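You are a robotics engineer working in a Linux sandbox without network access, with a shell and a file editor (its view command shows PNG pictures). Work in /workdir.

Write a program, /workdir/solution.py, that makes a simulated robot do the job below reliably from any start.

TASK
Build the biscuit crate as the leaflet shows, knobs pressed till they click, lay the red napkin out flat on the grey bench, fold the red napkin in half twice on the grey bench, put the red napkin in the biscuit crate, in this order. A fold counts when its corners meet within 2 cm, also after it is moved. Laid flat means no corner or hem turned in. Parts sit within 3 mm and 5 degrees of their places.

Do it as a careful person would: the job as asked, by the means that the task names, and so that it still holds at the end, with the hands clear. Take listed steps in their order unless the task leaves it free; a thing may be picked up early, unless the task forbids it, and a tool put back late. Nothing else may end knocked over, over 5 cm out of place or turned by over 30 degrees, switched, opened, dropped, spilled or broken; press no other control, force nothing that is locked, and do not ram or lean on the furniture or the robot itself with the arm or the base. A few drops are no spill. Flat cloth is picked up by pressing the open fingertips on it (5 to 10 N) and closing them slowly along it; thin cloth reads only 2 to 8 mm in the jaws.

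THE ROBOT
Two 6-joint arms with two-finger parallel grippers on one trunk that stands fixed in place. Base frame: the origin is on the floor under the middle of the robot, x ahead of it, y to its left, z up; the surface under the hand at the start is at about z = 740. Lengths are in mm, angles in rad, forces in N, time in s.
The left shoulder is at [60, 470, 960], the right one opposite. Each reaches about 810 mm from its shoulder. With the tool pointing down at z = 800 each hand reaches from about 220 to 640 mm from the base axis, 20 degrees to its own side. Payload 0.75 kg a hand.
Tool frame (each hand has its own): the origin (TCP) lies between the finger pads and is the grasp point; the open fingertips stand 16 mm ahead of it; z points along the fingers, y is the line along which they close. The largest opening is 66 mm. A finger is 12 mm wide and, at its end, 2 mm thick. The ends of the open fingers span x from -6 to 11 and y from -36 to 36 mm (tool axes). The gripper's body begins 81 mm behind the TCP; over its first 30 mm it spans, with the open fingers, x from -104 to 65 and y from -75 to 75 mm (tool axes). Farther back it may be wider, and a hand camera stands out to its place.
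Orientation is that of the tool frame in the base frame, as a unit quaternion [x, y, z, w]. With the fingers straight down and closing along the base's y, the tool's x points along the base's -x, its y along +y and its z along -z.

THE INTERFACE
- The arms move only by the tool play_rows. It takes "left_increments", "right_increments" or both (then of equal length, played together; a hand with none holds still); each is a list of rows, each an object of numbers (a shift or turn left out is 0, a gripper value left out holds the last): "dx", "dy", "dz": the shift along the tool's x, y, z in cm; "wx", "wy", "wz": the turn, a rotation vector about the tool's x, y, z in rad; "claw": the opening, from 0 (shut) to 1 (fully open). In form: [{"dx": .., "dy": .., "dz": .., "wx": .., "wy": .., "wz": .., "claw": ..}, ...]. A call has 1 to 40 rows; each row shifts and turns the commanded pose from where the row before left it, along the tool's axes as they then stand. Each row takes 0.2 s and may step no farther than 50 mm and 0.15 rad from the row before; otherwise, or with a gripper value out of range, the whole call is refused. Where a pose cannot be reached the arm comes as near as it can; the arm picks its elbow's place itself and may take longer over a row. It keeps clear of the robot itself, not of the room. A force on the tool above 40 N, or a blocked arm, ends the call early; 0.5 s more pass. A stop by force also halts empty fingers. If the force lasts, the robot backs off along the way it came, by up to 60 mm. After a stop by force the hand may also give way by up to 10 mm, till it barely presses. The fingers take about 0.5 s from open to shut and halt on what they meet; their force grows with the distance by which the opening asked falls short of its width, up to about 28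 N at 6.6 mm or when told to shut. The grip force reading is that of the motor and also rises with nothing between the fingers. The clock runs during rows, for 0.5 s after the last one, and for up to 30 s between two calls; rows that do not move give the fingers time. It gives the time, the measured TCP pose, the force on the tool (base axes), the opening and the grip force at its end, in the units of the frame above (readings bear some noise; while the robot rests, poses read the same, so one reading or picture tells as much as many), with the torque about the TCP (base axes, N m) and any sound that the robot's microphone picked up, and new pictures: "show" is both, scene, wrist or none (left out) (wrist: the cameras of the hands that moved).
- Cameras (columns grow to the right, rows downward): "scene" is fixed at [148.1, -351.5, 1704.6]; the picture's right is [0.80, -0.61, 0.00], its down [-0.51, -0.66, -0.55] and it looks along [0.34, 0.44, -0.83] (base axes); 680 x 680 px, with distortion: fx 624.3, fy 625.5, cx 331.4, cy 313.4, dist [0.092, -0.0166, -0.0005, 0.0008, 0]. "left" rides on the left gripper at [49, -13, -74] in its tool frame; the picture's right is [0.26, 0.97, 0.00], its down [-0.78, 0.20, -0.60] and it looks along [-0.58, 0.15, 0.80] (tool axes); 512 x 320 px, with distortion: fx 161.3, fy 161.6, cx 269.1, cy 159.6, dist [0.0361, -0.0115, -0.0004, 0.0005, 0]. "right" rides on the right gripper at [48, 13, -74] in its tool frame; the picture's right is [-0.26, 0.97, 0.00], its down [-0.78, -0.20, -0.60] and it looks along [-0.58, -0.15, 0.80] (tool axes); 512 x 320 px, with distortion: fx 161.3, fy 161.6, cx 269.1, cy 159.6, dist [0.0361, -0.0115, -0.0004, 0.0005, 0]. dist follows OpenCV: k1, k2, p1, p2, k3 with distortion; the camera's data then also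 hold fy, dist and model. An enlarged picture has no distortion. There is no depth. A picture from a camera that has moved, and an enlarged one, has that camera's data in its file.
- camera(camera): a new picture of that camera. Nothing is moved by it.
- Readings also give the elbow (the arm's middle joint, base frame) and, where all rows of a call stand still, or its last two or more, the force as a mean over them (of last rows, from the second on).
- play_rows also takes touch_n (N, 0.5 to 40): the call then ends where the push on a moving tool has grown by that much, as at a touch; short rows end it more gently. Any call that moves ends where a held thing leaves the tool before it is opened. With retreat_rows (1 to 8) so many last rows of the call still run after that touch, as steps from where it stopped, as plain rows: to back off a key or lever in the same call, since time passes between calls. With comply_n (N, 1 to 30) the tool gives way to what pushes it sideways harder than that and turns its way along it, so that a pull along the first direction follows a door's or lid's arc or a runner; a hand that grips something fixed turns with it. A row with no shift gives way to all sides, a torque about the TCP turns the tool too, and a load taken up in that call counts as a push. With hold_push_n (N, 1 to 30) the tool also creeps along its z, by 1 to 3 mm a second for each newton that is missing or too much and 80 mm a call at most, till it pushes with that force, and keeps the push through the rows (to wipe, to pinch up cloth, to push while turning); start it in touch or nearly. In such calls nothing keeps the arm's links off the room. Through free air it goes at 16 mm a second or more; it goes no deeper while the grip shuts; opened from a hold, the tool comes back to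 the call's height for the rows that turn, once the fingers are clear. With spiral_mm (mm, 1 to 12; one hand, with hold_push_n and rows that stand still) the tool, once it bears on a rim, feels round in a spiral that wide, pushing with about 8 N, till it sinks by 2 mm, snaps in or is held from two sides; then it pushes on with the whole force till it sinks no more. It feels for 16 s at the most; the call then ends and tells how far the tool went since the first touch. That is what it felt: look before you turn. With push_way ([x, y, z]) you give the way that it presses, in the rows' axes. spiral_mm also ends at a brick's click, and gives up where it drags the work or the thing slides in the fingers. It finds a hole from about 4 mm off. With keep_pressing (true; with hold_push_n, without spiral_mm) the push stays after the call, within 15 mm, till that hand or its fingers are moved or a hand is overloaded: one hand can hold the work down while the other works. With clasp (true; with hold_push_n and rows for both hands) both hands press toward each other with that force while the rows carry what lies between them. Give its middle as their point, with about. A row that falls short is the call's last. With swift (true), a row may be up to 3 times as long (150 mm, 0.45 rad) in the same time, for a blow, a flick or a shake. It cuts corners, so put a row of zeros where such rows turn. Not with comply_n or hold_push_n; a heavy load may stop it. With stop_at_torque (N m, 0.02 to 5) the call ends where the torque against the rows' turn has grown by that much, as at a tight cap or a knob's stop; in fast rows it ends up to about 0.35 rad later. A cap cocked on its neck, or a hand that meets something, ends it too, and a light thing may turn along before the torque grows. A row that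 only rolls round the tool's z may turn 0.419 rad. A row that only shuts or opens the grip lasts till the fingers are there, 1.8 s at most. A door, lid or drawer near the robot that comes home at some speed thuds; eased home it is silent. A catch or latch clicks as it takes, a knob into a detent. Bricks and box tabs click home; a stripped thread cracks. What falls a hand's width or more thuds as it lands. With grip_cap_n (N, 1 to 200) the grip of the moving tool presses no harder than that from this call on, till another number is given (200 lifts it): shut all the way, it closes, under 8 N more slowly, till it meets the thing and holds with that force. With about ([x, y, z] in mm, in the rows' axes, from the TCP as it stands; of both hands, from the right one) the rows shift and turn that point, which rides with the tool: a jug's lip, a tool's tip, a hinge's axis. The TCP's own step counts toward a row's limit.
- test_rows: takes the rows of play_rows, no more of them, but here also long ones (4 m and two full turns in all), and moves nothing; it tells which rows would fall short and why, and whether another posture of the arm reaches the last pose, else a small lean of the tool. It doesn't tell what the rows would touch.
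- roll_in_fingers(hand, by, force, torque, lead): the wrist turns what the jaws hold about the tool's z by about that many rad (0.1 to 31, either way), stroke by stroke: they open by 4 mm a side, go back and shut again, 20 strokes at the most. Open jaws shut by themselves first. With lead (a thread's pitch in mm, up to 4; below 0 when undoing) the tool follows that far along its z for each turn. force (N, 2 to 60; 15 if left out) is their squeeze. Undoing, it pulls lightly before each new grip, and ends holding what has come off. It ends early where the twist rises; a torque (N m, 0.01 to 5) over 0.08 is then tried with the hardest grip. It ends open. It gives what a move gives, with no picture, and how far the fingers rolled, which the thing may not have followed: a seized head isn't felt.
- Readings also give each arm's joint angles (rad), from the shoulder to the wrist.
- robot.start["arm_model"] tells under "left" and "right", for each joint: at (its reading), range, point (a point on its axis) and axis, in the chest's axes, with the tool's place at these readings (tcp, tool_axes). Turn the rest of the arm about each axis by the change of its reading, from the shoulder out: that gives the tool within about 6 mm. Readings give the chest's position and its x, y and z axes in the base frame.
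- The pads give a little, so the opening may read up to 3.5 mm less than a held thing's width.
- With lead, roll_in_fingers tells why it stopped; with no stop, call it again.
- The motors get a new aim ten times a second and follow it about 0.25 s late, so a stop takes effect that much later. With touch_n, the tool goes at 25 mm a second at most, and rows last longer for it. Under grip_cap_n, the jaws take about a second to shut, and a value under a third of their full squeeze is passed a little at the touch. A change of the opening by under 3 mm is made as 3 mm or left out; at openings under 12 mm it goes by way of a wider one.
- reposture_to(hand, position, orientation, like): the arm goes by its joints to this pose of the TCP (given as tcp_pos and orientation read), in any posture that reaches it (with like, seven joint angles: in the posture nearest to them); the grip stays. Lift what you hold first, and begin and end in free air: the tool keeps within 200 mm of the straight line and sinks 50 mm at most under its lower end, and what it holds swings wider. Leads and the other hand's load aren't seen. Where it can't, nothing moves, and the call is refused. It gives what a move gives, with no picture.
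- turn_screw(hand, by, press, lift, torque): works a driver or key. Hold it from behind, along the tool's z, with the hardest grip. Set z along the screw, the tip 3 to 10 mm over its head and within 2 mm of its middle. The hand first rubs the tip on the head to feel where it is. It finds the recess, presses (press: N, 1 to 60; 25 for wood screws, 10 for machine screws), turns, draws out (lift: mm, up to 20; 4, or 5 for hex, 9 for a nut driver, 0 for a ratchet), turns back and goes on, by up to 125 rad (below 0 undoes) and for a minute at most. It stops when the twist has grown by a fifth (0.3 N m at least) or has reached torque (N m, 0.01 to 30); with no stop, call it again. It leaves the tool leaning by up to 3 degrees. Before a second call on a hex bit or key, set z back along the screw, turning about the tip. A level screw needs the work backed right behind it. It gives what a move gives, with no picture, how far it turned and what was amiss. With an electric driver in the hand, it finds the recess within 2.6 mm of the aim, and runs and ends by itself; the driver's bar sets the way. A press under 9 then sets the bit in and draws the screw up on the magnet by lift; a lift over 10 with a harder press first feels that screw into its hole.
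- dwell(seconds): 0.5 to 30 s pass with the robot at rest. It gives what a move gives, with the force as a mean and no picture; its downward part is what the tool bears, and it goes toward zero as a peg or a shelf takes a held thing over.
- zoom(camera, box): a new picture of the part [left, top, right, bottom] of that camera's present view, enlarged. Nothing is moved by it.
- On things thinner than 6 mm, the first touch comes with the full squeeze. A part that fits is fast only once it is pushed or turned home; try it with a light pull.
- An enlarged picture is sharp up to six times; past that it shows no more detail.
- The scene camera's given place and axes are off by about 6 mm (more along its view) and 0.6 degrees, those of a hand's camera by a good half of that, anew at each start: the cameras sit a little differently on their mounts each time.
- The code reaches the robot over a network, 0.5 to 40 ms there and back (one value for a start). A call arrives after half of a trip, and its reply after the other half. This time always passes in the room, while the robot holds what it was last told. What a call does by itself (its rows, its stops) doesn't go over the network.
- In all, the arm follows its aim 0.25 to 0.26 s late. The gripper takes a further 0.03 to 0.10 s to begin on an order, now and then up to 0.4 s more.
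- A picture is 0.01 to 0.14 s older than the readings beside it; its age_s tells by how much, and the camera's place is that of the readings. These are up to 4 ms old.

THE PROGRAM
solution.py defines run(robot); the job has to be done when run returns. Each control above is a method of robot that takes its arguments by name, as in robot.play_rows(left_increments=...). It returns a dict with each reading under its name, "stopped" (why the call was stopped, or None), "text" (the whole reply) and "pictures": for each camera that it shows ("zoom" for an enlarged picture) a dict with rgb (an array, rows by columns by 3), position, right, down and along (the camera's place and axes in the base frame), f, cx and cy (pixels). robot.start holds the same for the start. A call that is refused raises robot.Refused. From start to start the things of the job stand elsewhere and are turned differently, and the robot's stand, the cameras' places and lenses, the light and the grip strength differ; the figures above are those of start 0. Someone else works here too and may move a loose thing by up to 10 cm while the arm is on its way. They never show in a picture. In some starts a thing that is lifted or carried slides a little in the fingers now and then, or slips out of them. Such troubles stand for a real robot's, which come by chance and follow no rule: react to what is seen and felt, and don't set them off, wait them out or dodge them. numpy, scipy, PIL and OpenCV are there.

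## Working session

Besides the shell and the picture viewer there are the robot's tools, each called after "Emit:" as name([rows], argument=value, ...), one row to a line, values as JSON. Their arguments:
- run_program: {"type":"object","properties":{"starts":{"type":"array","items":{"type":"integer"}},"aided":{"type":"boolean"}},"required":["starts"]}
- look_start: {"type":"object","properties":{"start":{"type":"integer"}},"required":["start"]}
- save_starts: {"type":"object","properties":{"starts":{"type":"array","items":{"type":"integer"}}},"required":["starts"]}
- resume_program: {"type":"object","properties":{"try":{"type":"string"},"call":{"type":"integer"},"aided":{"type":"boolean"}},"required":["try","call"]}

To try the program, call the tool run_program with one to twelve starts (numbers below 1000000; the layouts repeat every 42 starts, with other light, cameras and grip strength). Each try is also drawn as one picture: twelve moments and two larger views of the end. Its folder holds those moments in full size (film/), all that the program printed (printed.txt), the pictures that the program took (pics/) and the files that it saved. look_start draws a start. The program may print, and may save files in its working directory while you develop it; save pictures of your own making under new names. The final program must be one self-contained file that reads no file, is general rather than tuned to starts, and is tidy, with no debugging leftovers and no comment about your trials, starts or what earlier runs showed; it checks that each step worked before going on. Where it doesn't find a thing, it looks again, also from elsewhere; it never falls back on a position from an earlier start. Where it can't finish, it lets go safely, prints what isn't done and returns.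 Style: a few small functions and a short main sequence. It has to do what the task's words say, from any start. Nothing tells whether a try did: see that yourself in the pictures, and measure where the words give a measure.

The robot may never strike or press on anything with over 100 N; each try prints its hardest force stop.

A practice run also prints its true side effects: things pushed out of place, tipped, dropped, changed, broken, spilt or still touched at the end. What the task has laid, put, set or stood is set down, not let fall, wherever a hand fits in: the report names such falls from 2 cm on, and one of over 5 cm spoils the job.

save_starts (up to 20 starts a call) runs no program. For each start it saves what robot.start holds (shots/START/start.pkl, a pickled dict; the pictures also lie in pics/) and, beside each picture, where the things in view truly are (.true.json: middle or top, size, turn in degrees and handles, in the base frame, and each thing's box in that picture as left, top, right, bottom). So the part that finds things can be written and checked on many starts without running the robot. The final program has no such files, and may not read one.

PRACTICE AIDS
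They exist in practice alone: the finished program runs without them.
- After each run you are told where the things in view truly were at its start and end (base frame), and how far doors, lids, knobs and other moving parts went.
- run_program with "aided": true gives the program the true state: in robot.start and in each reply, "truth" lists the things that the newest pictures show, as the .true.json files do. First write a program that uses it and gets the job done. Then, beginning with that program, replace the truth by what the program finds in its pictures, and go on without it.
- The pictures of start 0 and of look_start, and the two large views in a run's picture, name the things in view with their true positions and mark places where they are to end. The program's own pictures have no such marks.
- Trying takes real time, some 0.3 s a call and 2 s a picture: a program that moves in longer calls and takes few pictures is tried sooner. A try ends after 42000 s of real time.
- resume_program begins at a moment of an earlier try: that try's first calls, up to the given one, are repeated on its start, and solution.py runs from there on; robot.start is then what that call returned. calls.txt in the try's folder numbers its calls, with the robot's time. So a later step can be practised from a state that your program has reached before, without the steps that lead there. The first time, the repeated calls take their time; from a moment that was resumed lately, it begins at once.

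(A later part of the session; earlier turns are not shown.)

```bash
cd /workdir && cat tmp/o_fold_scoop.py | sed -n 1,120p; cat exp/d_p1.py exp/d_p2.py exp/d_f2.py; cat runs/135_start13/log.txt | sed -n 1,140p | cut -c1-170
```

```text
# ---------------------------------------------------------------- folding the napkin and putting it in

STRIP_AT = frame(MIDDLE + 15 * Y, turn(Z, -90))     # x points from the crease to the hems
CRATE_ASIDE = frame([378, -402, BENCH], turn(Z, -3))


def neat(look, layers):
    """Whether the napkin lies as one rectangle of the size that so many layers make, with the squares of its top layer in their rows."""
    corners, places = look.box(), look.squares(0.42)
    excess = np.sort(np.linalg.norm(corners - np.roll(corners, 1, axis=0), axis=1)) - SIDE / np.array([2, 2, layers / 2, layers / 2])
    numbers, steps = grid_of(places)
    bends = places - numbers @ steps
    regular = len(np.unique(numbers[np.linalg.norm(bends - np.median(bends, axis=0), axis=1) < 9], axis=0))
    log('NEAT', layers, excess, 'squares', len(places), 'regular', regular, np.sort(np.linalg.norm(bends - np.median(bends, axis=0), axis=1))[-6:])
    if ORACLE[0] is not None: return ORACLE[0] #D
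    return regular >= 64 / layers - 2 and np.all(excess > -12) and np.all(excess < [14, 16, 20, 26])


def laid_corners(cell, layers):
    """The corners of the napkin, which has to lie flat or neatly folded."""
    look = find_napkin(cell, (450, 0), 290)
    gaps(cell.robot, 'laid%d' % layers, layers)
    if not (neat(look, layers) if layers > 1 else lies_flat(look)):
        raise Failed("the napkin is not neatly folded")
    return look.box()


def astride(cell, arm, spot, across, layers, opening):
    """Brings a hand over a spot, with a finger on each side of the line on which the napkin is to be folded. Gives its stance there."""
    inner, leans = side_of(arm) * (3 - 2 * layers), -side_of(arm) * np.arange(0.2 * layers - 0.1, 0.65, 0.1)
    _, stance, arm.inner = footing(cell, arm, spot, heading(across) - 90, opening, [inner], leans)
    if stance is None:
        raise Failed("the napkin is out of reach")
    swing_over(arm, posed(stance), HOVER)
    return stance


def pinch_middle(cell, corners):
    """Pinches up a ridge across the middle of the open napkin, with a hand at each end of it."""
    ends = corners[2:].mean(0), corners[:2].mean(0)
    across = unit(ends[0] - ends[1])
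    nip({arm: astride(cell, arm, end - 20 * side_of(arm) * across, across, 1, 44) for arm, end in zip(cell.arms, ends)}, 44, 2)
    gaps(cell.robot, 'pinched')
    peek(cell.arms, 'up')
    return got_hold(*cell.arms)


def raise_middle(cell, corners):
    """Gets a ridge across the middle of the once folded napkin into the hands. A pinch from above may leave the lower hem lying,
    so the right hand first scoops both hems up, and then takes the ridge that this leaves standing."""
    left, right = cell.arms
    hems, width = corners[:2].mean(0), corners[2:].mean(0) - corners[:2].mean(0)
    across = unit(width)
    if not (scoop(cell, {right: (hems, heading(across))}, DEPTH, 2, {right: 1}) and got_hold(right)):
        return False
    gaps(cell.robot, 'scooped')
    held = stance_of(right)[:3]
    glide({right: [holding(right, held, heading(across), tipped(-across, 0.5))]})
    nip({left: astride(cell, left, held + width - (DEPTH + 25) * across, across, 2, 44)}, 44, 4)
    gaps(cell.robot, 'pinched')
    glide({arm: [moved(stance_of(arm), P.get('up', (5, 20))[arm is right] * Z)] for arm in cell.arms}, 6)
    gaps(cell.robot, 'raised')
    peek(cell.arms, 'up')
    glide({right: [moved(stance_of(right), -k * across) for k in (6, 40)]}, 6, 0, 30, grip_cap_n=200)
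    gaps(cell.robot, 'loose')
    peek([right], 'loose', 70)
    stance = astride(cell, right, held + (P.get('inset', 15) - DEPTH) * across, across, 2, 60)
    glide({right: [moved(stance, 55 * Z)]}, 14, 0, P.get('opening', 60))
    peek([right], 'over', 70)
    glide({right: [moved(stance, P.get('over', 12) * Z)]}, 8, 2)
    peek([right], 'astride', 50)
    set_jaws([right], *np.arange(54, 12, -6))
    clamp([right], 4)
    lift_off([right], 20, grip_cap_n=14)
    log('  RETAKEN', right.width, right.squeeze)
    gaps(cell.robot, 'retaken')
    peek([right], 'retaken')
    return got_hold(*cell.arms)


def lay_double(cell, layers):
    """Lifts the ridge till both halves hang side by side, and draws them down on to the bench toward the robot."""
    starts = {arm: stance_of(arm) for arm in cell.arms}
    span = np.linalg.norm(np.subtract(*starts.values())[:2])
    lean = lambda arm, k: tipped(side_of(arm) * Y, 0.2 * layers - 0.1) + tipped(-X, k * P.get('lean', 0.5 if layers == 1 else 0.12))
    route = lambda *stops: {arm: [holding(arm, [x, side_of(arm) * span / 2, BENCH + up], 0, lean(arm, k)) for x, up, k in stops] for arm in starts}
    glide({arm: [moved(start, (BENCH + 170 - start[2]) * Z)] for arm, start in starts.items()}, 12, 0)
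    glide(route((560, 190, 0)), 14, 4)
    gaps(cell.robot, 'hung')
    peek(cell.arms, 'hung', 110)
    glide(route((545, 150, 0), (490, 110, 0.3), (430, 55, 0.7), (385, 26, 1), (350, 17, 1)), 10, 2)
    gaps(cell.robot, 'down')
    peek(cell.arms, 'down')
    glide({arm: [moved(stance_of(arm), [-8, 0, 3])] for arm in cell.arms}, 3, 2, 24, grip_cap_n=200)
    glide({arm: [moved(stance_of(arm), [-22, 0, 18]), moved(stance_of(arm), [-22, 0, 90])] for arm in cell.arms}, 10)
    gaps(cell.robot, 'out')


def turn_strip(cell, corners):
    """Turns the once folded napkin on the bench till one of its ends is toward the robot and its hems are on the right."""
    sides = corners - np.roll(corners, 1, axis=0)
    start = frame(corners.mean(0), turn(Z, wrap(heading(max(sides, key=np.linalg.norm)) + 135, 180) - 45))
    poses = [nudged(start, k * gap(start, STRIP_AT)) @ np.diag([1, 1 + 0.02 * k, 1, 1]) for k in np.linspace(0, 1, 10)]
    slide({arm: [eased(arm, np.r_[apply(T, spot)[:2], BENCH + 3, tipped(side_of(arm) * Y, 0.28), yaw + heading(T[:, 0])]) for T in poses]
           for arm, spot, yaw in ((cell.left, (0, 110, 0), 90), (cell.right, (-30, -120, 0), 45))})


def fold(cell, layers):
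    for _ in range(5):
        corners = laid_corners(cell, layers)
        if layers == 2 and not (in_place(corners) and np.linalg.norm(corners[3] - corners[0]) < 0.7 * SIDE):
            turn_strip(cell, corners)
        elif (pinch_middle if layers == 1 else raise_middle)(cell, corners):
            return lay_double(cell, layers)
    raise Failed("the napkin is not folded")


def take_folded(cell):
corners = laid_corners(cell, 2)
across = unit(corners[2:].mean(0) - corners[:2].mean(0))
def both():
    C = np.array(nap(robot, '')['own_corners']); return np.linalg.norm(C[0] - C[1]), np.linalg.norm(C[2] - C[3])
for share, press, lean, stepw in P['tests']:
    spot = corners[0] + share * (corners[1] - corners[0]) + 22 * across
    _, stance, R.inner = footing(cell, R, spot, heading(across) - 90, 44, [1], [lean])
    swing_over(R, posed(stance), HOVER)
    before = both()
    come_near({R: stance}, 44); touch({R: stance}); bear([R], press); rep(R, 'pressed')
    set_jaws([R], *np.arange(40, 12, -stepw)); set_jaws([R], 3.0); rep(R, 'shut')
    after = both(); w = R.width, R.squeeze
    lift_off([R], 12, grip_cap_n=14)
    log('RESULT', share, press, lean, stepw, 'gathered', np.subtract(before, after), np.subtract(before, both()), w, R.width, R.squeeze)
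    snap(R, stance_of(R)[:3] - 8 * Z, 'up', 40)
    touch({R: stance}); bear([R], 3); set_jaws([R], *np.arange(12, 49, 6)); lift_off([R], 40); back_off([R])
corners = laid_corners(cell, 2)
across = unit(corners[2:].mean(0) - corners[:2].mean(0))
def both():
    C = np.array(nap(robot, '')['own_corners']); return np.linalg.norm(C[0] - C[1]), np.linalg.norm(C[2] - C[3])
spot = corners[:2].mean(0) + 21 * across
_, stance, R.inner = footing(cell, R, spot, heading(across) - 90, 44, [1], [0.3])
swing_over(R, posed(stance), HOVER)
before = both()
come_near({R: stance}, 44); touch({R: stance}); bear([R], 15); rep(R, 'pressed')
eye = lambda tag: (snap(R, stance_of(R)[:3] + 5 * Z, tag, 25), snap(L, stance_of(R)[:3] + 5 * Z, tag + 'L', 25))
target = stance[:3] + 8 * Z
for d, el in ((200, 25), (200, 35), (220, 45)):
    T = aimed(L, target, d, 80, el)
    if L.posture(T) is not None and between_hands(T, R.goal) > 10: L.swing(T); log('eye', d, el); break
for w in np.arange(40, 12, -4): set_jaws([R], w)
log('gathered', np.subtract(before, both())); eye('16')
for w in (12.5,): set_jaws([R], w); log('w', w, R.width, R.squeeze); eye('12')
r = robot.play_rows(right_increments=[{'claw': 3 / 66}]); R.read(r); log('w 3', R.width, R.squeeze); log(r['text'][:600].replace('\n', ' | ')); eye('3')
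for k in range(3):
    R.read(robot.dwell(seconds=1)); log('dwell', R.width, R.squeeze)
log('gathered', np.subtract(before, both()))
r = robot.play_rows(right_increments=[{'claw': 0}]); R.read(r); log('w 0', R.width, R.squeeze, r['stopped']); eye('0')
for k in range(2):
    R.read(robot.dwell(seconds=1)); log('dwell', R.width, R.squeeze)
log('gathered', np.subtract(before, both()))
lift_off([R], 15); log('lifted', np.subtract(before, both()), R.width, R.squeeze); eye('up')
glide({R: [moved(stance_of(R), 40 * Z)]}); log('lifted', np.subtract(before, both()), R.width, R.squeeze)
PEEK[0] = True
fold_again(cell); checkpoint(cell, 'twice')
put_in(cell); log('STOWED')
   0 #0 PARAMS {'from': '101_start13/flat699.pkl', 'call': 699, 'do': 'd_all.py', 'oracle': 70}
 906 #700    TRUTH red star side [ 255. -401.  775.]
 906 #700    TRUTH green fir side [ 364. -521.  775.]
 906 #700    TRUTH green fir side [ 375. -291.  775.]
 906 #700    TRUTH cream arched side [ 485. -410.  786.]
 906 #700    TRUTH crate parts board [474. 422. 750.]
 906 #700    TRUTH crate base [ 370. -406.  779.]
 911 #706    NAP round [[624, 157, 742], [620, -165, 754], [294, -184, 741], [293, 154, 743]] 0.99 754.00
 911 #706    squares 64 area 1.04
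 911 #706    flat: ripple 10.44 missing 3.00 short 0.93
 943 #726    NAP smooth [[628, 162, 742], [640, -174, 749], [306, -191, 741], [296, 145, 743]] 1.00 749.00
 943 #726    squares 64 area 1.05
 943 #726    flat: ripple 10.51 missing 3.00 short -5.46
 943 #726 CHECKPOINT flat
 972 #741   clamp [(7.3, 4.9), (7.3, 5.1)]
 972 #741   JAM left 7.30
 973 #743   JAM right 7.30
 977 #746    STOP play_rows stopped in row 4 (left hand): the held thing left the tool; the commanded pose is now the measured one
 978 #747   PINCHED [3.6, 2.6] [2.3, 2.6] [2.9, 0.5]
 978 #748    NAP pinched [[604, 161, 742], [617, -175, 749], [329, -194, 741], [314, 144, 743]] 0.88 783.00
 978 #748       gaps pinched [336, 449, 290, 289, 440, 338]
 986 #751    NAP hung [[206, 161, 789], [213, -174, 786], [190, -177, 784], [194, 156, 790]] 0.08 956.00
 986 #751       gaps hung [335, 338, 13, 23, 331, 333]
 994 #753    NAP down [[285, 160, 741], [282, -177, 741], [282, -179, 744], [286, 157, 745]] 0.48 770.00
 994 #753       gaps down [337, 339, 5, 4, 334, 336]
 994 #754     down l p [445.2 149.4 770.1] err [-0.6  0.4 -2.3] [0.3 0.1 0. ] F [ 13.7 -10.3  -4.6] w 2.30
 994 #755     down r p [ 445.2 -151.   767.6] err [-1.2 -2.6 -4.5] [-0.3  0.4  0.1] F [-12.2  -6.5   4. ] w 2.60
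 999 #758    NAP out [[285, 160, 741], [282, -177, 741], [282, -179, 744], [286, 157, 745]] 0.50 747.00
 999 #758       gaps out [337, 339, 5, 4, 334, 336]
 999 #758 CHECKPOINT once
1004 #762    NAP laid2 [[285, 160, 741], [282, -177, 741], [282, -179, 744], [286, 157, 745]] 0.50 747.00
1004 #762       gaps laid2 [337, 339, 5, 4, 334, 336]
1004 #762 NEAT 2 [ 4.8  5.8 12.4 12.4] squares 32 regular 32 [3.8 4.  4.3 4.8 4.9 6.8]
1004 #762 strip [-84.5  -0.7   0.   -0.   -0.  -90.5]
1033 #777    NAP laid2 [[273, -83, 741], [609, -111, 741], [611, -111, 744], [277, -82, 745]] 0.51 748.00
1033 #777       gaps laid2 [337, 339, 6, 4, 333, 335]
1033 #777 NEAT 2 [ 3.3  5.3 11.8 13.8] squares 33 regular 33 [4.  4.7 4.8 4.9 6.2 6.3]
1033 #777 strip [-1.7 -5.8  0.   0.   0.  -4.8]
1033 #777   plan left 0.59 [296.6  64.5 743.5  -0.3   0.   85.4] -1
1033 #777   plan right 0.87 [287.3 -49.9 743.5   0.3  -0.  -94.6] 1
1039 #782   edges (array([288.6,  65.1, 741. ]), -4.635459289035034) (array([279.3, -49.3, 741. ]), -4.635459289035034) [289.1  65.1 741. ] [280.8 -49.4 741. ]
1039 #782   plan left 0.59 [297.1  64.4 743.5  -0.3   0.   85.4] -1
1039 #782   plan right 0.86 [288.8 -50.  743.5   0.3  -0.  -94.6] 1
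1054 #789   straddle [1.  0.4 0.  1.2] [ 1.9  0.9 -0.1  1.6]
1056 #790    STOP play_rows stopped in row 10 (left hand): the held thing left the tool; the commanded pose is now the measured one
1058 #792     g l p [308.6  69.7 755.7] err [-6.9 -1.5 -0.1] [ 0.2  0.3 -0.3] F [ 1.1 -6.6 24.3] w 7.30
1058 #793     g r p [299.4 -58.1 756.6] err [-5.7  1.6  0.1] [0.1 0.1 0.7] F [ 0.2  8.4 24.9] w 7.30
1059 #794   clamp [(3.6, 8.5), (4.0, 10.0)]
1061 #795    STOP play_rows stopped in row 4 (right hand): the held thing left the tool; the commanded pose is now the measured one
1063 #796   SCOOPED 30.00 [3.6, 4.0] [2.6, 2.0] [2.6, 4.6]
1063 #797     up l p [315.3  72.  777.1] err [-0.2  0.8 -2.7] [ 0.3  0.4 -0. ] F [ 0.3  0.1 -6. ] w 2.60
1063 #798     up r p [306.1 -59.3 780. ] err [ 1.   0.4 -0.6] [-0.1  0.1 -0.2] F [ 3.1  5.5 -7.2] w 2.00
1063 #799    NAP scooped [[302, -74, 768], [597, -106, 741], [598, -107, 744], [299, -80, 782]] 0.46 782.00
1063 #799       gaps scooped [298, 299, 16, 3, 302, 303]
1068 #801    NAP apex [[445, -90, 855], [597, -106, 741], [598, -107, 744], [447, -97, 867]] 0.30 867.00
1068 #801       gaps apex [191, 190, 14, 3, 196, 195]
1068 #802     apex l p [460.   60.  864.9] err [-2.2 -0.3 -5.3] [ 0.5  0.  -0.4] F [-12.2  10.8  -0.2] w 2.60
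1068 #803     apex r p [451.3 -73.7 865.9] err [-2.9 -0.9 -4.3] [-0.6  0.5 -0.1] F [-12.1  -7.9  -0.7] w 2.00
1072 #805    NAP down [[581, -99, 756], [603, -104, 740], [605, -104, 741], [577, -109, 768]] 0.24 773.00
1072 #805       gaps down [28, 29, 16, 2, 39, 39]
1072 #806     down l p [585.8  54.7 764.7] err [-5.8  1.6 -6.5] [ 0.3  0.6 -0.1] F [-11.9   6.9   5.2] w 2.60
1072 #807     down r p [583.7 -86.8 768.3] err [-0.3  0.  -3.4] [-0.5  0.1  0.1] F [1.4 3.  5.1] w 2.00
1076 #810    NAP out [[604, -102, 753], [603, -107, 741], [605, -106, 741], [621, -113, 741]] 0.27 767.00
1076 #810       gaps out [13, 13, 24, 2, 19, 17]
1076 #810 CHECKPOINT twice
1080 #814    NAP laid4 [[604, -102, 753], [603, -107, 741], [605, -106, 741], [621, -113, 741]] 0.27 767.00
1080 #814       gaps laid4 [13, 13, 24, 2, 19, 17]
1080 #814 NEAT 4 [ 5.1  9.1 11.  12.2] squares 13 regular 10 [ 6.9  8.   8.2 10.1 10.8 10.8]
1100 #825    NAP laid4 [[459, -141, 752], [459, -144, 741], [461, -145, 741], [472, -156, 741]] 0.27 767.00
1100 #825       gaps laid4 [11, 12, 23, 2, 18, 16]
1100 #825 NEAT 4 [ 7.   9.   9.5 10.4] squares 12 regular 11 [ 5.1  5.5  6.1  6.5  6.6 13.8]
1100 #825   plan right 0.02 [ 469.5 -132.7  742.    -0.     0.    26.8] 1
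1103 #828   edges (array([ 477.7, -148.8,  741. ]), 116.80750299275056) [ 475.2 -143.9  741. ]
1103 #828   plan right 0.02 [ 467.1 -127.8  742.    -0.     0.    26.8] 1
1116 #834   straddle [0.4 2.1 0.1 2.8]
1121 #835    STOP play_rows stopped in row 15 (right hand): the held thing left the tool; the commanded pose is now the measured one
1122 #837     g r p [ 461.  -105.8  757.4] err [ 1.9 -2.1  0.1] [ 0.3  0.1 -0.6] F [ 0.8 -2.6 20.9] w 7.30
1123 #838   clamp [(3.3, 25.5)]
1124 #839    STOP play_rows stopped in row 3 (right hand): the held thing left the tool; the commanded pose is now the measured one
1126 #840   SCOOPED 50 [3.3] [2.6] [24.0]
1126 #841     up r p [ 459.5 -102.3  779.1] err [ 0.4  1.5 -2.2] [ 0.4 -0.   0.2] F [ 7.1  5.2 -5.5] w 2.60
1126 #842    NAP scooped [[453, -114, 792], [440, -114, 763], [451, -113, 777], [451, -109, 765]] 0.24 792.00
1126 #842       gaps scooped [32, 15, 28, 18, 12, 13]
1128 #845    NAP peeled [[441, -97, 819], [432, -104, 790], [441, -100, 805], [443, -99, 792]] 0.22 819.00
1128 #845       gaps peeled [31, 14, 27, 18, 12, 13]
1128 #845 BEHIND 0.00 1.00
1133 #847    NAP hang [[389, -15, 1077], [388, -11, 1046], [393, -13, 1064], [398, -7, 1053]] 0.11 1077.00
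1133 #847       gaps hang [31, 14, 27, 19, 13, 13]
1142 #850 crate 0 0.61 [-0.1 -0.2  0.3]
1152 #853    NAP laid [[403, -443, 794], [396, -453, 765], [403, -446, 781], [405, -444, 767]] 0.23 794.00
1152 #853       gaps laid [31, 13, 27, 19, 13, 14]
1152 #854     laid r p [ 414.7 -434.7  782.8] err [ 0.  -0.7 -3.2] [-0.1  0.1 -0.3] F [-6.7 -0.6  4.1] w 2.60
1162 #862    NAP in [[418, -471, 765], [409, -473, 750], [425, -479, 752], [435, -469, 751]] 0.25 769.00
1162 #862       gaps in [18, 17, 22, 17, 26, 14]
1162 #862 NEAT 4 [14.1 33.6 33.6 33.6] squares 18 regular 18 [4.2 4.3 4.4 4.7 8.2 8.5]
1178 #873    NAP stroked [[438, -491, 762], [424, -487, 750], [440, -492, 752], [454, -492, 751]] 0.27 770.00
1178 #873       gaps stroked [19, 10, 19, 17, 30, 14]
1178 #873 NEAT 4 [22.  26.1 34.3 41.4] squares 18 regular 17 [3.1 3.3 3.3 3.9 7.3 9.5]
1178 #873 STOWED
```

```bash
cd /workdir && for n in $(seq 102 135); do for d in runs/${n}_*; do [ -f $d/log.txt ] || continue; echo "== $d $(head -1 $d/log.txt | cut -c15-150)"; grep -E "gaps (laid2|scooped|pinched|retaken|hung|down|out|in|laid4|gathered)|RESULT|RETAKEN" $d/log.txt | sed -E 's/^ *[0-9]+ #[0-9]+ +//; s/gaps //' | tr '\n' ';' | cut -c1-620; echo; done; done
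```

```text
== runs/102_start13  {'from': '101_start13/once725.pkl', 'call': 743, 'do': 'd_f2.py', 'oracle': 24, 'way': 'B'}
laid2 [329, 336, 3, 16, 327, 334];scooped [292, 295, 4, 20, 292, 294];pinched [299, 302, 2, 16, 298, 301];hung [91, 56, 75, 40, 79, 52];down [80, 48, 40, 39, 87, 70];out [80, 46, 40, 40, 87, 69];laid4 [80, 46, 40, 40, 87, 69];

== runs/103_start13  {'from': '101_start13/once725.pkl', 'call': 743, 'do': 'd_f2.py', 'oracle': 24, 'way': 'B'}
laid2 [329, 336, 3, 16, 327, 334];scooped [279, 297, 5, 24, 281, 298];pinched [279, 304, 5, 28, 281, 305];RETAKEN 3.30 2.40;retaken [226, 270, 18, 47, 240, 284];laid2 [229, 271, 17, 45, 241, 283];

== runs/104_start13  {'from': '101_start13/once725.pkl', 'call': 743, 'do': 'd_p1.py', 'oracle': 24, 'tests': [[0.5, 14, 0.3, 4], [0.72, 24, 0.3, 4], [0.28,
laid2 [329, 336, 3, 16, 327, 334];RESULT 0.50 14 0.30 4 gathered [42.9 42.8] [42.  39.8] (7.3, 8.1) 2.60 0.00;RESULT 0.72 24 0.30 4 gathered [22.5 22.8] [23.2 22.9] (2.6, 29.6) 4.30 1.80;RESULT 0.28 10 0.00 4 gathered [10.8 -3. ] [ 6.8 -8.1] (2.6, 1.2) 2.30 0.50;

== runs/105_start13  {'from': '101_start13/once725.pkl', 'call': 743, 'do': 'd_f2.py', 'oracle': 24, 'way': 'B', 'press': 14}
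laid2 [329, 336, 3, 16, 327, 334];pinched [285, 304, 16, 23, 297, 315];hung [51, 112, 99, 71, 71, 34];down [40, 84, 108, 63, 93, 32];out [40, 83, 107, 63, 93, 32];laid4 [40, 83, 107, 63, 93, 32];

== runs/106_start13  {'from': '101_start13/once725.pkl', 'call': 743, 'do': 'd_f2.py', 'oracle': 24, 'way': 'B', 'press': 8}
laid2 [329, 336, 3, 16, 327, 334];pinched [286, 303, 20, 21, 300, 317];laid2 [287, 303, 19, 21, 301, 317];pinched [247, 266, 23, 23, 266, 285];hung [40, 24, 26, 38, 38, 6];down [41, 13, 21, 49, 53, 9];out [41, 14, 21, 48, 53, 8];laid4 [41, 14, 21, 48, 53, 8];

== runs/107_start13  {'from': '101_start13/once725.pkl', 'call': 743, 'do': 'd_f2.py', 'oracle': 24, 'way': 'B', 'press': 15}
laid2 [329, 336, 3, 16, 327, 334];gathered [298, 308, 2, 17, 298, 307];pinched [286, 296, 2, 18, 287, 297];hung [50, 60, 38, 39, 39, 23];down [72, 106, 77, 65, 43, 29];out [72, 105, 76, 65, 43, 29];laid4 [72, 105, 76, 65, 43, 29];

== runs/108_start13  {'from': '101_start13/once725.pkl', 'call': 743, 'do': 'd_f2.py', 'oracle': 24, 'way': 'B', 'press': 15}
laid2 [329, 336, 3, 16, 327, 334];gathered [296, 306, 2, 17, 296, 306];pinched [281, 293, 5, 18, 284, 296];hung [60, 80, 88, 72, 86, 19];down [40, 84, 111, 83, 108, 27];out [41, 84, 111, 83, 109, 28];laid4 [41, 84, 111, 83, 109, 28];

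== runs/109_start13  {'from': '101_start13/once725.pkl', 'call': 743, 'do': 'd_f2.py', 'oracle': 24, 'way': 'B', 'press': 15, 'shut': 3.0, 'opening': 62}
laid2 [329, 336, 3, 16, 327, 334];gathered [278, 294, 3, 21, 277, 293];pinched [276, 297, 2, 25, 277, 297];hung [41, 115, 93, 99, 92, 44];down [44, 91, 138, 82, 147, 73];out [47, 92, 138, 82, 148, 74];laid4 [47, 92, 138, 82, 148, 74];

== runs/110_start13  {'from': '101_start13/once725.pkl', 'call': 743, 'do': 'd_p2.py', 'oracle': 24}
laid2 [329, 336, 3, 16, 327, 334];

== runs/111_start13  {'from': '101_start13/once725.pkl', 'call': 743, 'do': 'd_f2.py', 'oracle': 24, 'way': 'B'}
laid2 [329, 336, 3, 16, 327, 334];scooped [305, 329, 3, 49, 304, 328];down [30, 173, 3, 159, 31, 170];out [6, 160, 3, 166, 9, 158];laid4 [6, 160, 3, 166, 9, 158];

== runs/112_start13  {'from': '101_start13/once725.pkl', 'call': 743, 'do': 'd_sc.py'}

== runs/113_start13  {'from': '101_start13/once725.pkl', 'call': 743, 'do': 'd_sc.py'}

== runs/114_start13  {'from': '101_start13/once725.pkl', 'call': 743, 'do': 'd_sc.py'}

== runs/115_start13  {'from': '101_start13/once725.pkl', 'call': 743, 'do': 'd_f2.py', 'oracle': 24}
laid2 [329, 336, 3, 16, 327, 334];scooped [299, 320, 2, 48, 298, 319];hung [337, 249, 125, 100, 374, 274];down [51, 115, 142, 91, 168, 173];out [28, 114, 144, 99, 166, 175];laid4 [28, 114, 144, 99, 166, 175];

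== runs/116_start13  {'from': '101_start13/once725.pkl', 'call': 743, 'do': 'd_sc.py'}

== runs/117_start13  {'from': '101_start13/once725.pkl', 'call': 743, 'do': 'd_f2.py', 'oracle': 30, 'm': 3}
laid2 [329, 336, 3, 16, 327, 334];laid2 [327, 326, 2, 13, 326, 325];scooped [301, 331, 2, 46, 301, 331];down [47, 84, 3, 47, 47, 84];out [8, 12, 3, 11, 6, 10];laid4 [8, 12, 3, 11, 6, 10];scooped [6, 9, 3, 9, 6, 8];in [30, 32, 44, 29, 53, 73];

== runs/118_start13  {'from': '117_start13/twice811.pkl', 'call': 811, 'do': 'd_c.py', 'oracle': 45, 'centres': [[410, -30], [530, 15]]}
laid4 [8, 12, 3, 11, 6, 10];scooped [14, 35, 7, 34, 10, 30];out [18, 19, 3, 21, 15, 18];laid4 [18, 19, 3, 21, 15, 18];scooped [17, 40, 8, 42, 19, 48];out [10, 18, 14, 21, 13, 30];laid4 [10, 18, 14, 21, 13, 30];scooped [13, 35, 11, 41, 12, 46];in [7, 21, 18, 17, 20, 37];

== runs/119_start13  {'from': '117_start13/twice811.pkl', 'call': 811, 'do': 'd_b.py', 'oracle': 60, 'tests': [{'depth': 36, 'pin': 14}, {'depth': 36, 'pin'
laid4 [8, 12, 3, 11, 6, 10];scooped [7, 10, 2, 17, 7, 11];out [21, 80, 82, 59, 67, 53];laid4 [21, 80, 82, 59, 67, 53];

== runs/120_start13  {'from': '117_start13/twice811.pkl', 'call': 811, 'do': 'd_s.py', 'oracle': 60, 'slide': 1, 'tests': [{'edge': 'right', 'inset': 28, 'd
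laid4 [8, 12, 3, 11, 6, 10];laid4 [6, 11, 3, 10, 5, 9];scooped [17, 17, 25, 15, 30, 40];out [16, 21, 49, 14, 61, 59];laid4 [16, 21, 49, 14, 61, 59];

== runs/121_start13  {'from': '117_start13/twice811.pkl', 'call': 811, 'do': 'd_m.py', 'oracle': 60, 'tests': [{'depth': 44, 'drag': 20, 'pin': 10}, {'depth
laid4 [8, 12, 3, 11, 6, 10];

== runs/122_start13  {'from': '117_start13/twice811.pkl', 'call': 811, 'do': 'd_m.py', 'oracle': 60, 'tests': [{'depth': 44, 'drag': 20, 'pin': 10}, {'depth
laid4 [8, 12, 3, 11, 6, 10];laid4 [7, 10, 2, 16, 6, 12];scooped [7, 9, 3, 16, 7, 11];

== runs/123_start13  {'from': '117_start13/twice811.pkl', 'call': 811, 'do': 'd_m.py', 'oracle': 60, 'tests': [{'depth': 44, 'drag': 20, 'pin': 10}, {'depth
laid4 [8, 12, 3, 11, 6, 10];laid4 [6, 11, 3, 10, 6, 9];scooped [7, 10, 3, 9, 6, 9];out [2, 19, 57, 18, 57, 56];laid4 [2, 19, 57, 18, 57, 56];scooped [1, 18, 59, 17, 58, 54];out [16, 13, 58, 15, 53, 47];laid4 [16, 13, 58, 15, 53, 47];scooped [16, 12, 57, 15, 53, 48];out [15, 6, 63, 15, 58, 59];

== runs/124_start13  {'from': '117_start13/twice811.pkl', 'call': 811, 'do': 'd_m.py', 'oracle': 70, 'tests': [{'depth': 44, 'pin': 10, 'route': [[115, 204]
laid4 [8, 12, 3, 11, 6, 10];laid4 [6, 10, 2, 10, 6, 9];scooped [6, 9, 3, 8, 6, 8];out [11, 29, 58, 25, 50, 70];laid4 [11, 29, 58, 25, 50, 70];scooped [11, 30, 57, 25, 50, 68];out [8, 35, 57, 34, 52, 83];

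== runs/125_start13  {'from': '124_start13/slid824.pkl', 'call': 824, 'do': 'd_in.py', 'oracle': 70, 'm': 3, 'pin': 10, 'route': [[130, 240], [50, 195], [10
laid4 [6, 10, 2, 10, 6, 9];scooped [6, 9, 3, 8, 5, 8];in [17, 18, 20, 4, 33, 33];

== runs/126_start13  {'from': '124_start13/slid824.pkl', 'call': 824, 'do': 'd_in.py', 'oracle': 70, 'm': 3, 'pin': 10, 'route': [[130, 240], [60, 190], [25
laid4 [6, 10, 2, 10, 6, 9];scooped [7, 10, 3, 9, 6, 9];in [6, 9, 20, 10, 25, 22];

== runs/127_start13  {'from': '101_start13/once725.pkl', 'do': 'd_f2.py', 'oracle': 70, 'm': 0, 'route': [[130, 240], [60, 190], [25, 130], [5, 90], [-20, 6
laid2 [332, 341, 4, 17, 329, 338];laid2 [330, 340, 5, 17, 325, 335];scooped [293, 304, 8, 17, 293, 304];down [26, 40, 8, 15, 24, 37];out [17, 12, 24, 5, 15, 18];laid4 [17, 12, 24, 5, 15, 18];scooped [16, 11, 22, 5, 14, 16];in [38, 41, 17, 8, 25, 29];

== runs/128_start13  {'from': '124_start13/slid824.pkl', 'call': 824, 'do': 'd_w.py', 'oracle': 45, 'tests': [{'s': 22, 'inner': 1, 'pitch': 0.5}, {}]}
laid4 [6, 10, 2, 10, 6, 9];scooped [14, 18, 13, 29, 6, 30];out [26, 32, 44, 7, 66, 72];laid4 [26, 32, 44, 7, 66, 72];

== runs/129_start13  {'from': '124_start13/slid824.pkl', 'call': 824, 'do': 'd_w.py', 'oracle': 45, 'tests': [{'s': 29, 'inner': 1, 'pitch': 0.5}, {}]}
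laid4 [6, 10, 2, 10, 6, 9];scooped [6, 20, 13, 17, 17, 31];out [8, 15, 12, 11, 17, 20];laid4 [8, 15, 12, 11, 17, 20];scooped [12, 18, 17, 6, 23, 28];out [10, 16, 27, 9, 36, 42];

== runs/130_start13  {'from': '124_start13/slid824.pkl', 'call': 824, 'do': 'd_e.py', 'oracle': 70, 'pin': 10, 'way': 0, 'mix': [0, 0, 0.5, 0.5], 'toward': 
laid4 [6, 10, 2, 10, 6, 9];scooped [8, 9, 3, 8, 7, 6];in [6, 7, 47, 5, 44, 41];

== runs/131_start13  {'from': '124_start13/slid824.pkl', 'call': 824, 'do': 'd_k.py', 'oracle': 70, 'pin': 10, 'depth': 50}
laid4 [6, 10, 2, 10, 6, 9];scooped [9, 11, 13, 19, 6, 24];in [7, 15, 3, 19, 8, 16];

== runs/132_start13  {'from': '124_start13/slid824.pkl', 'call': 824, 'do': 'd_k.py', 'oracle': 70, 'pin': 10, 'depth': 34, 'high': 18, 'roll': [16, 30]}
laid4 [6, 10, 2, 10, 6, 9];scooped [29, 37, 5, 11, 32, 41];in [131, 274, 118, 180, 21, 182];

== runs/133_start13  {'from': '124_start13/slid824.pkl', 'call': 824, 'do': 'd_k.py', 'oracle': 70, 'pin': 10, 'depth': 56, 'pat': 1}
laid4 [6, 10, 2, 10, 6, 9];scooped [7, 38, 4, 33, 9, 41];in [5, 18, 9, 17, 8, 23];

== runs/134_start2 nts [-0.6 -0.1  1.9 -1.3 -0.5  0.9] True [-0.6 -0.1  1.9 -1.3 -0.5  0.9]

== runs/135_start13  {'from': '101_start13/flat699.pkl', 'call': 699, 'do': 'd_all.py', 'oracle': 70}
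pinched [336, 449, 290, 289, 440, 338];hung [335, 338, 13, 23, 331, 333];down [337, 339, 5, 4, 334, 336];out [337, 339, 5, 4, 334, 336];laid2 [337, 339, 5, 4, 334, 336];laid2 [337, 339, 6, 4, 333, 335];scooped [298, 299, 16, 3, 302, 303];down [28, 29, 16, 2, 39, 39];out [13, 13, 24, 2, 19, 17];laid4 [13, 13, 24, 2, 19, 17];laid4 [11, 12, 23, 2, 18, 16];scooped [32, 15, 28, 18, 12, 13];in [18, 17, 22, 17, 26, 14];
```

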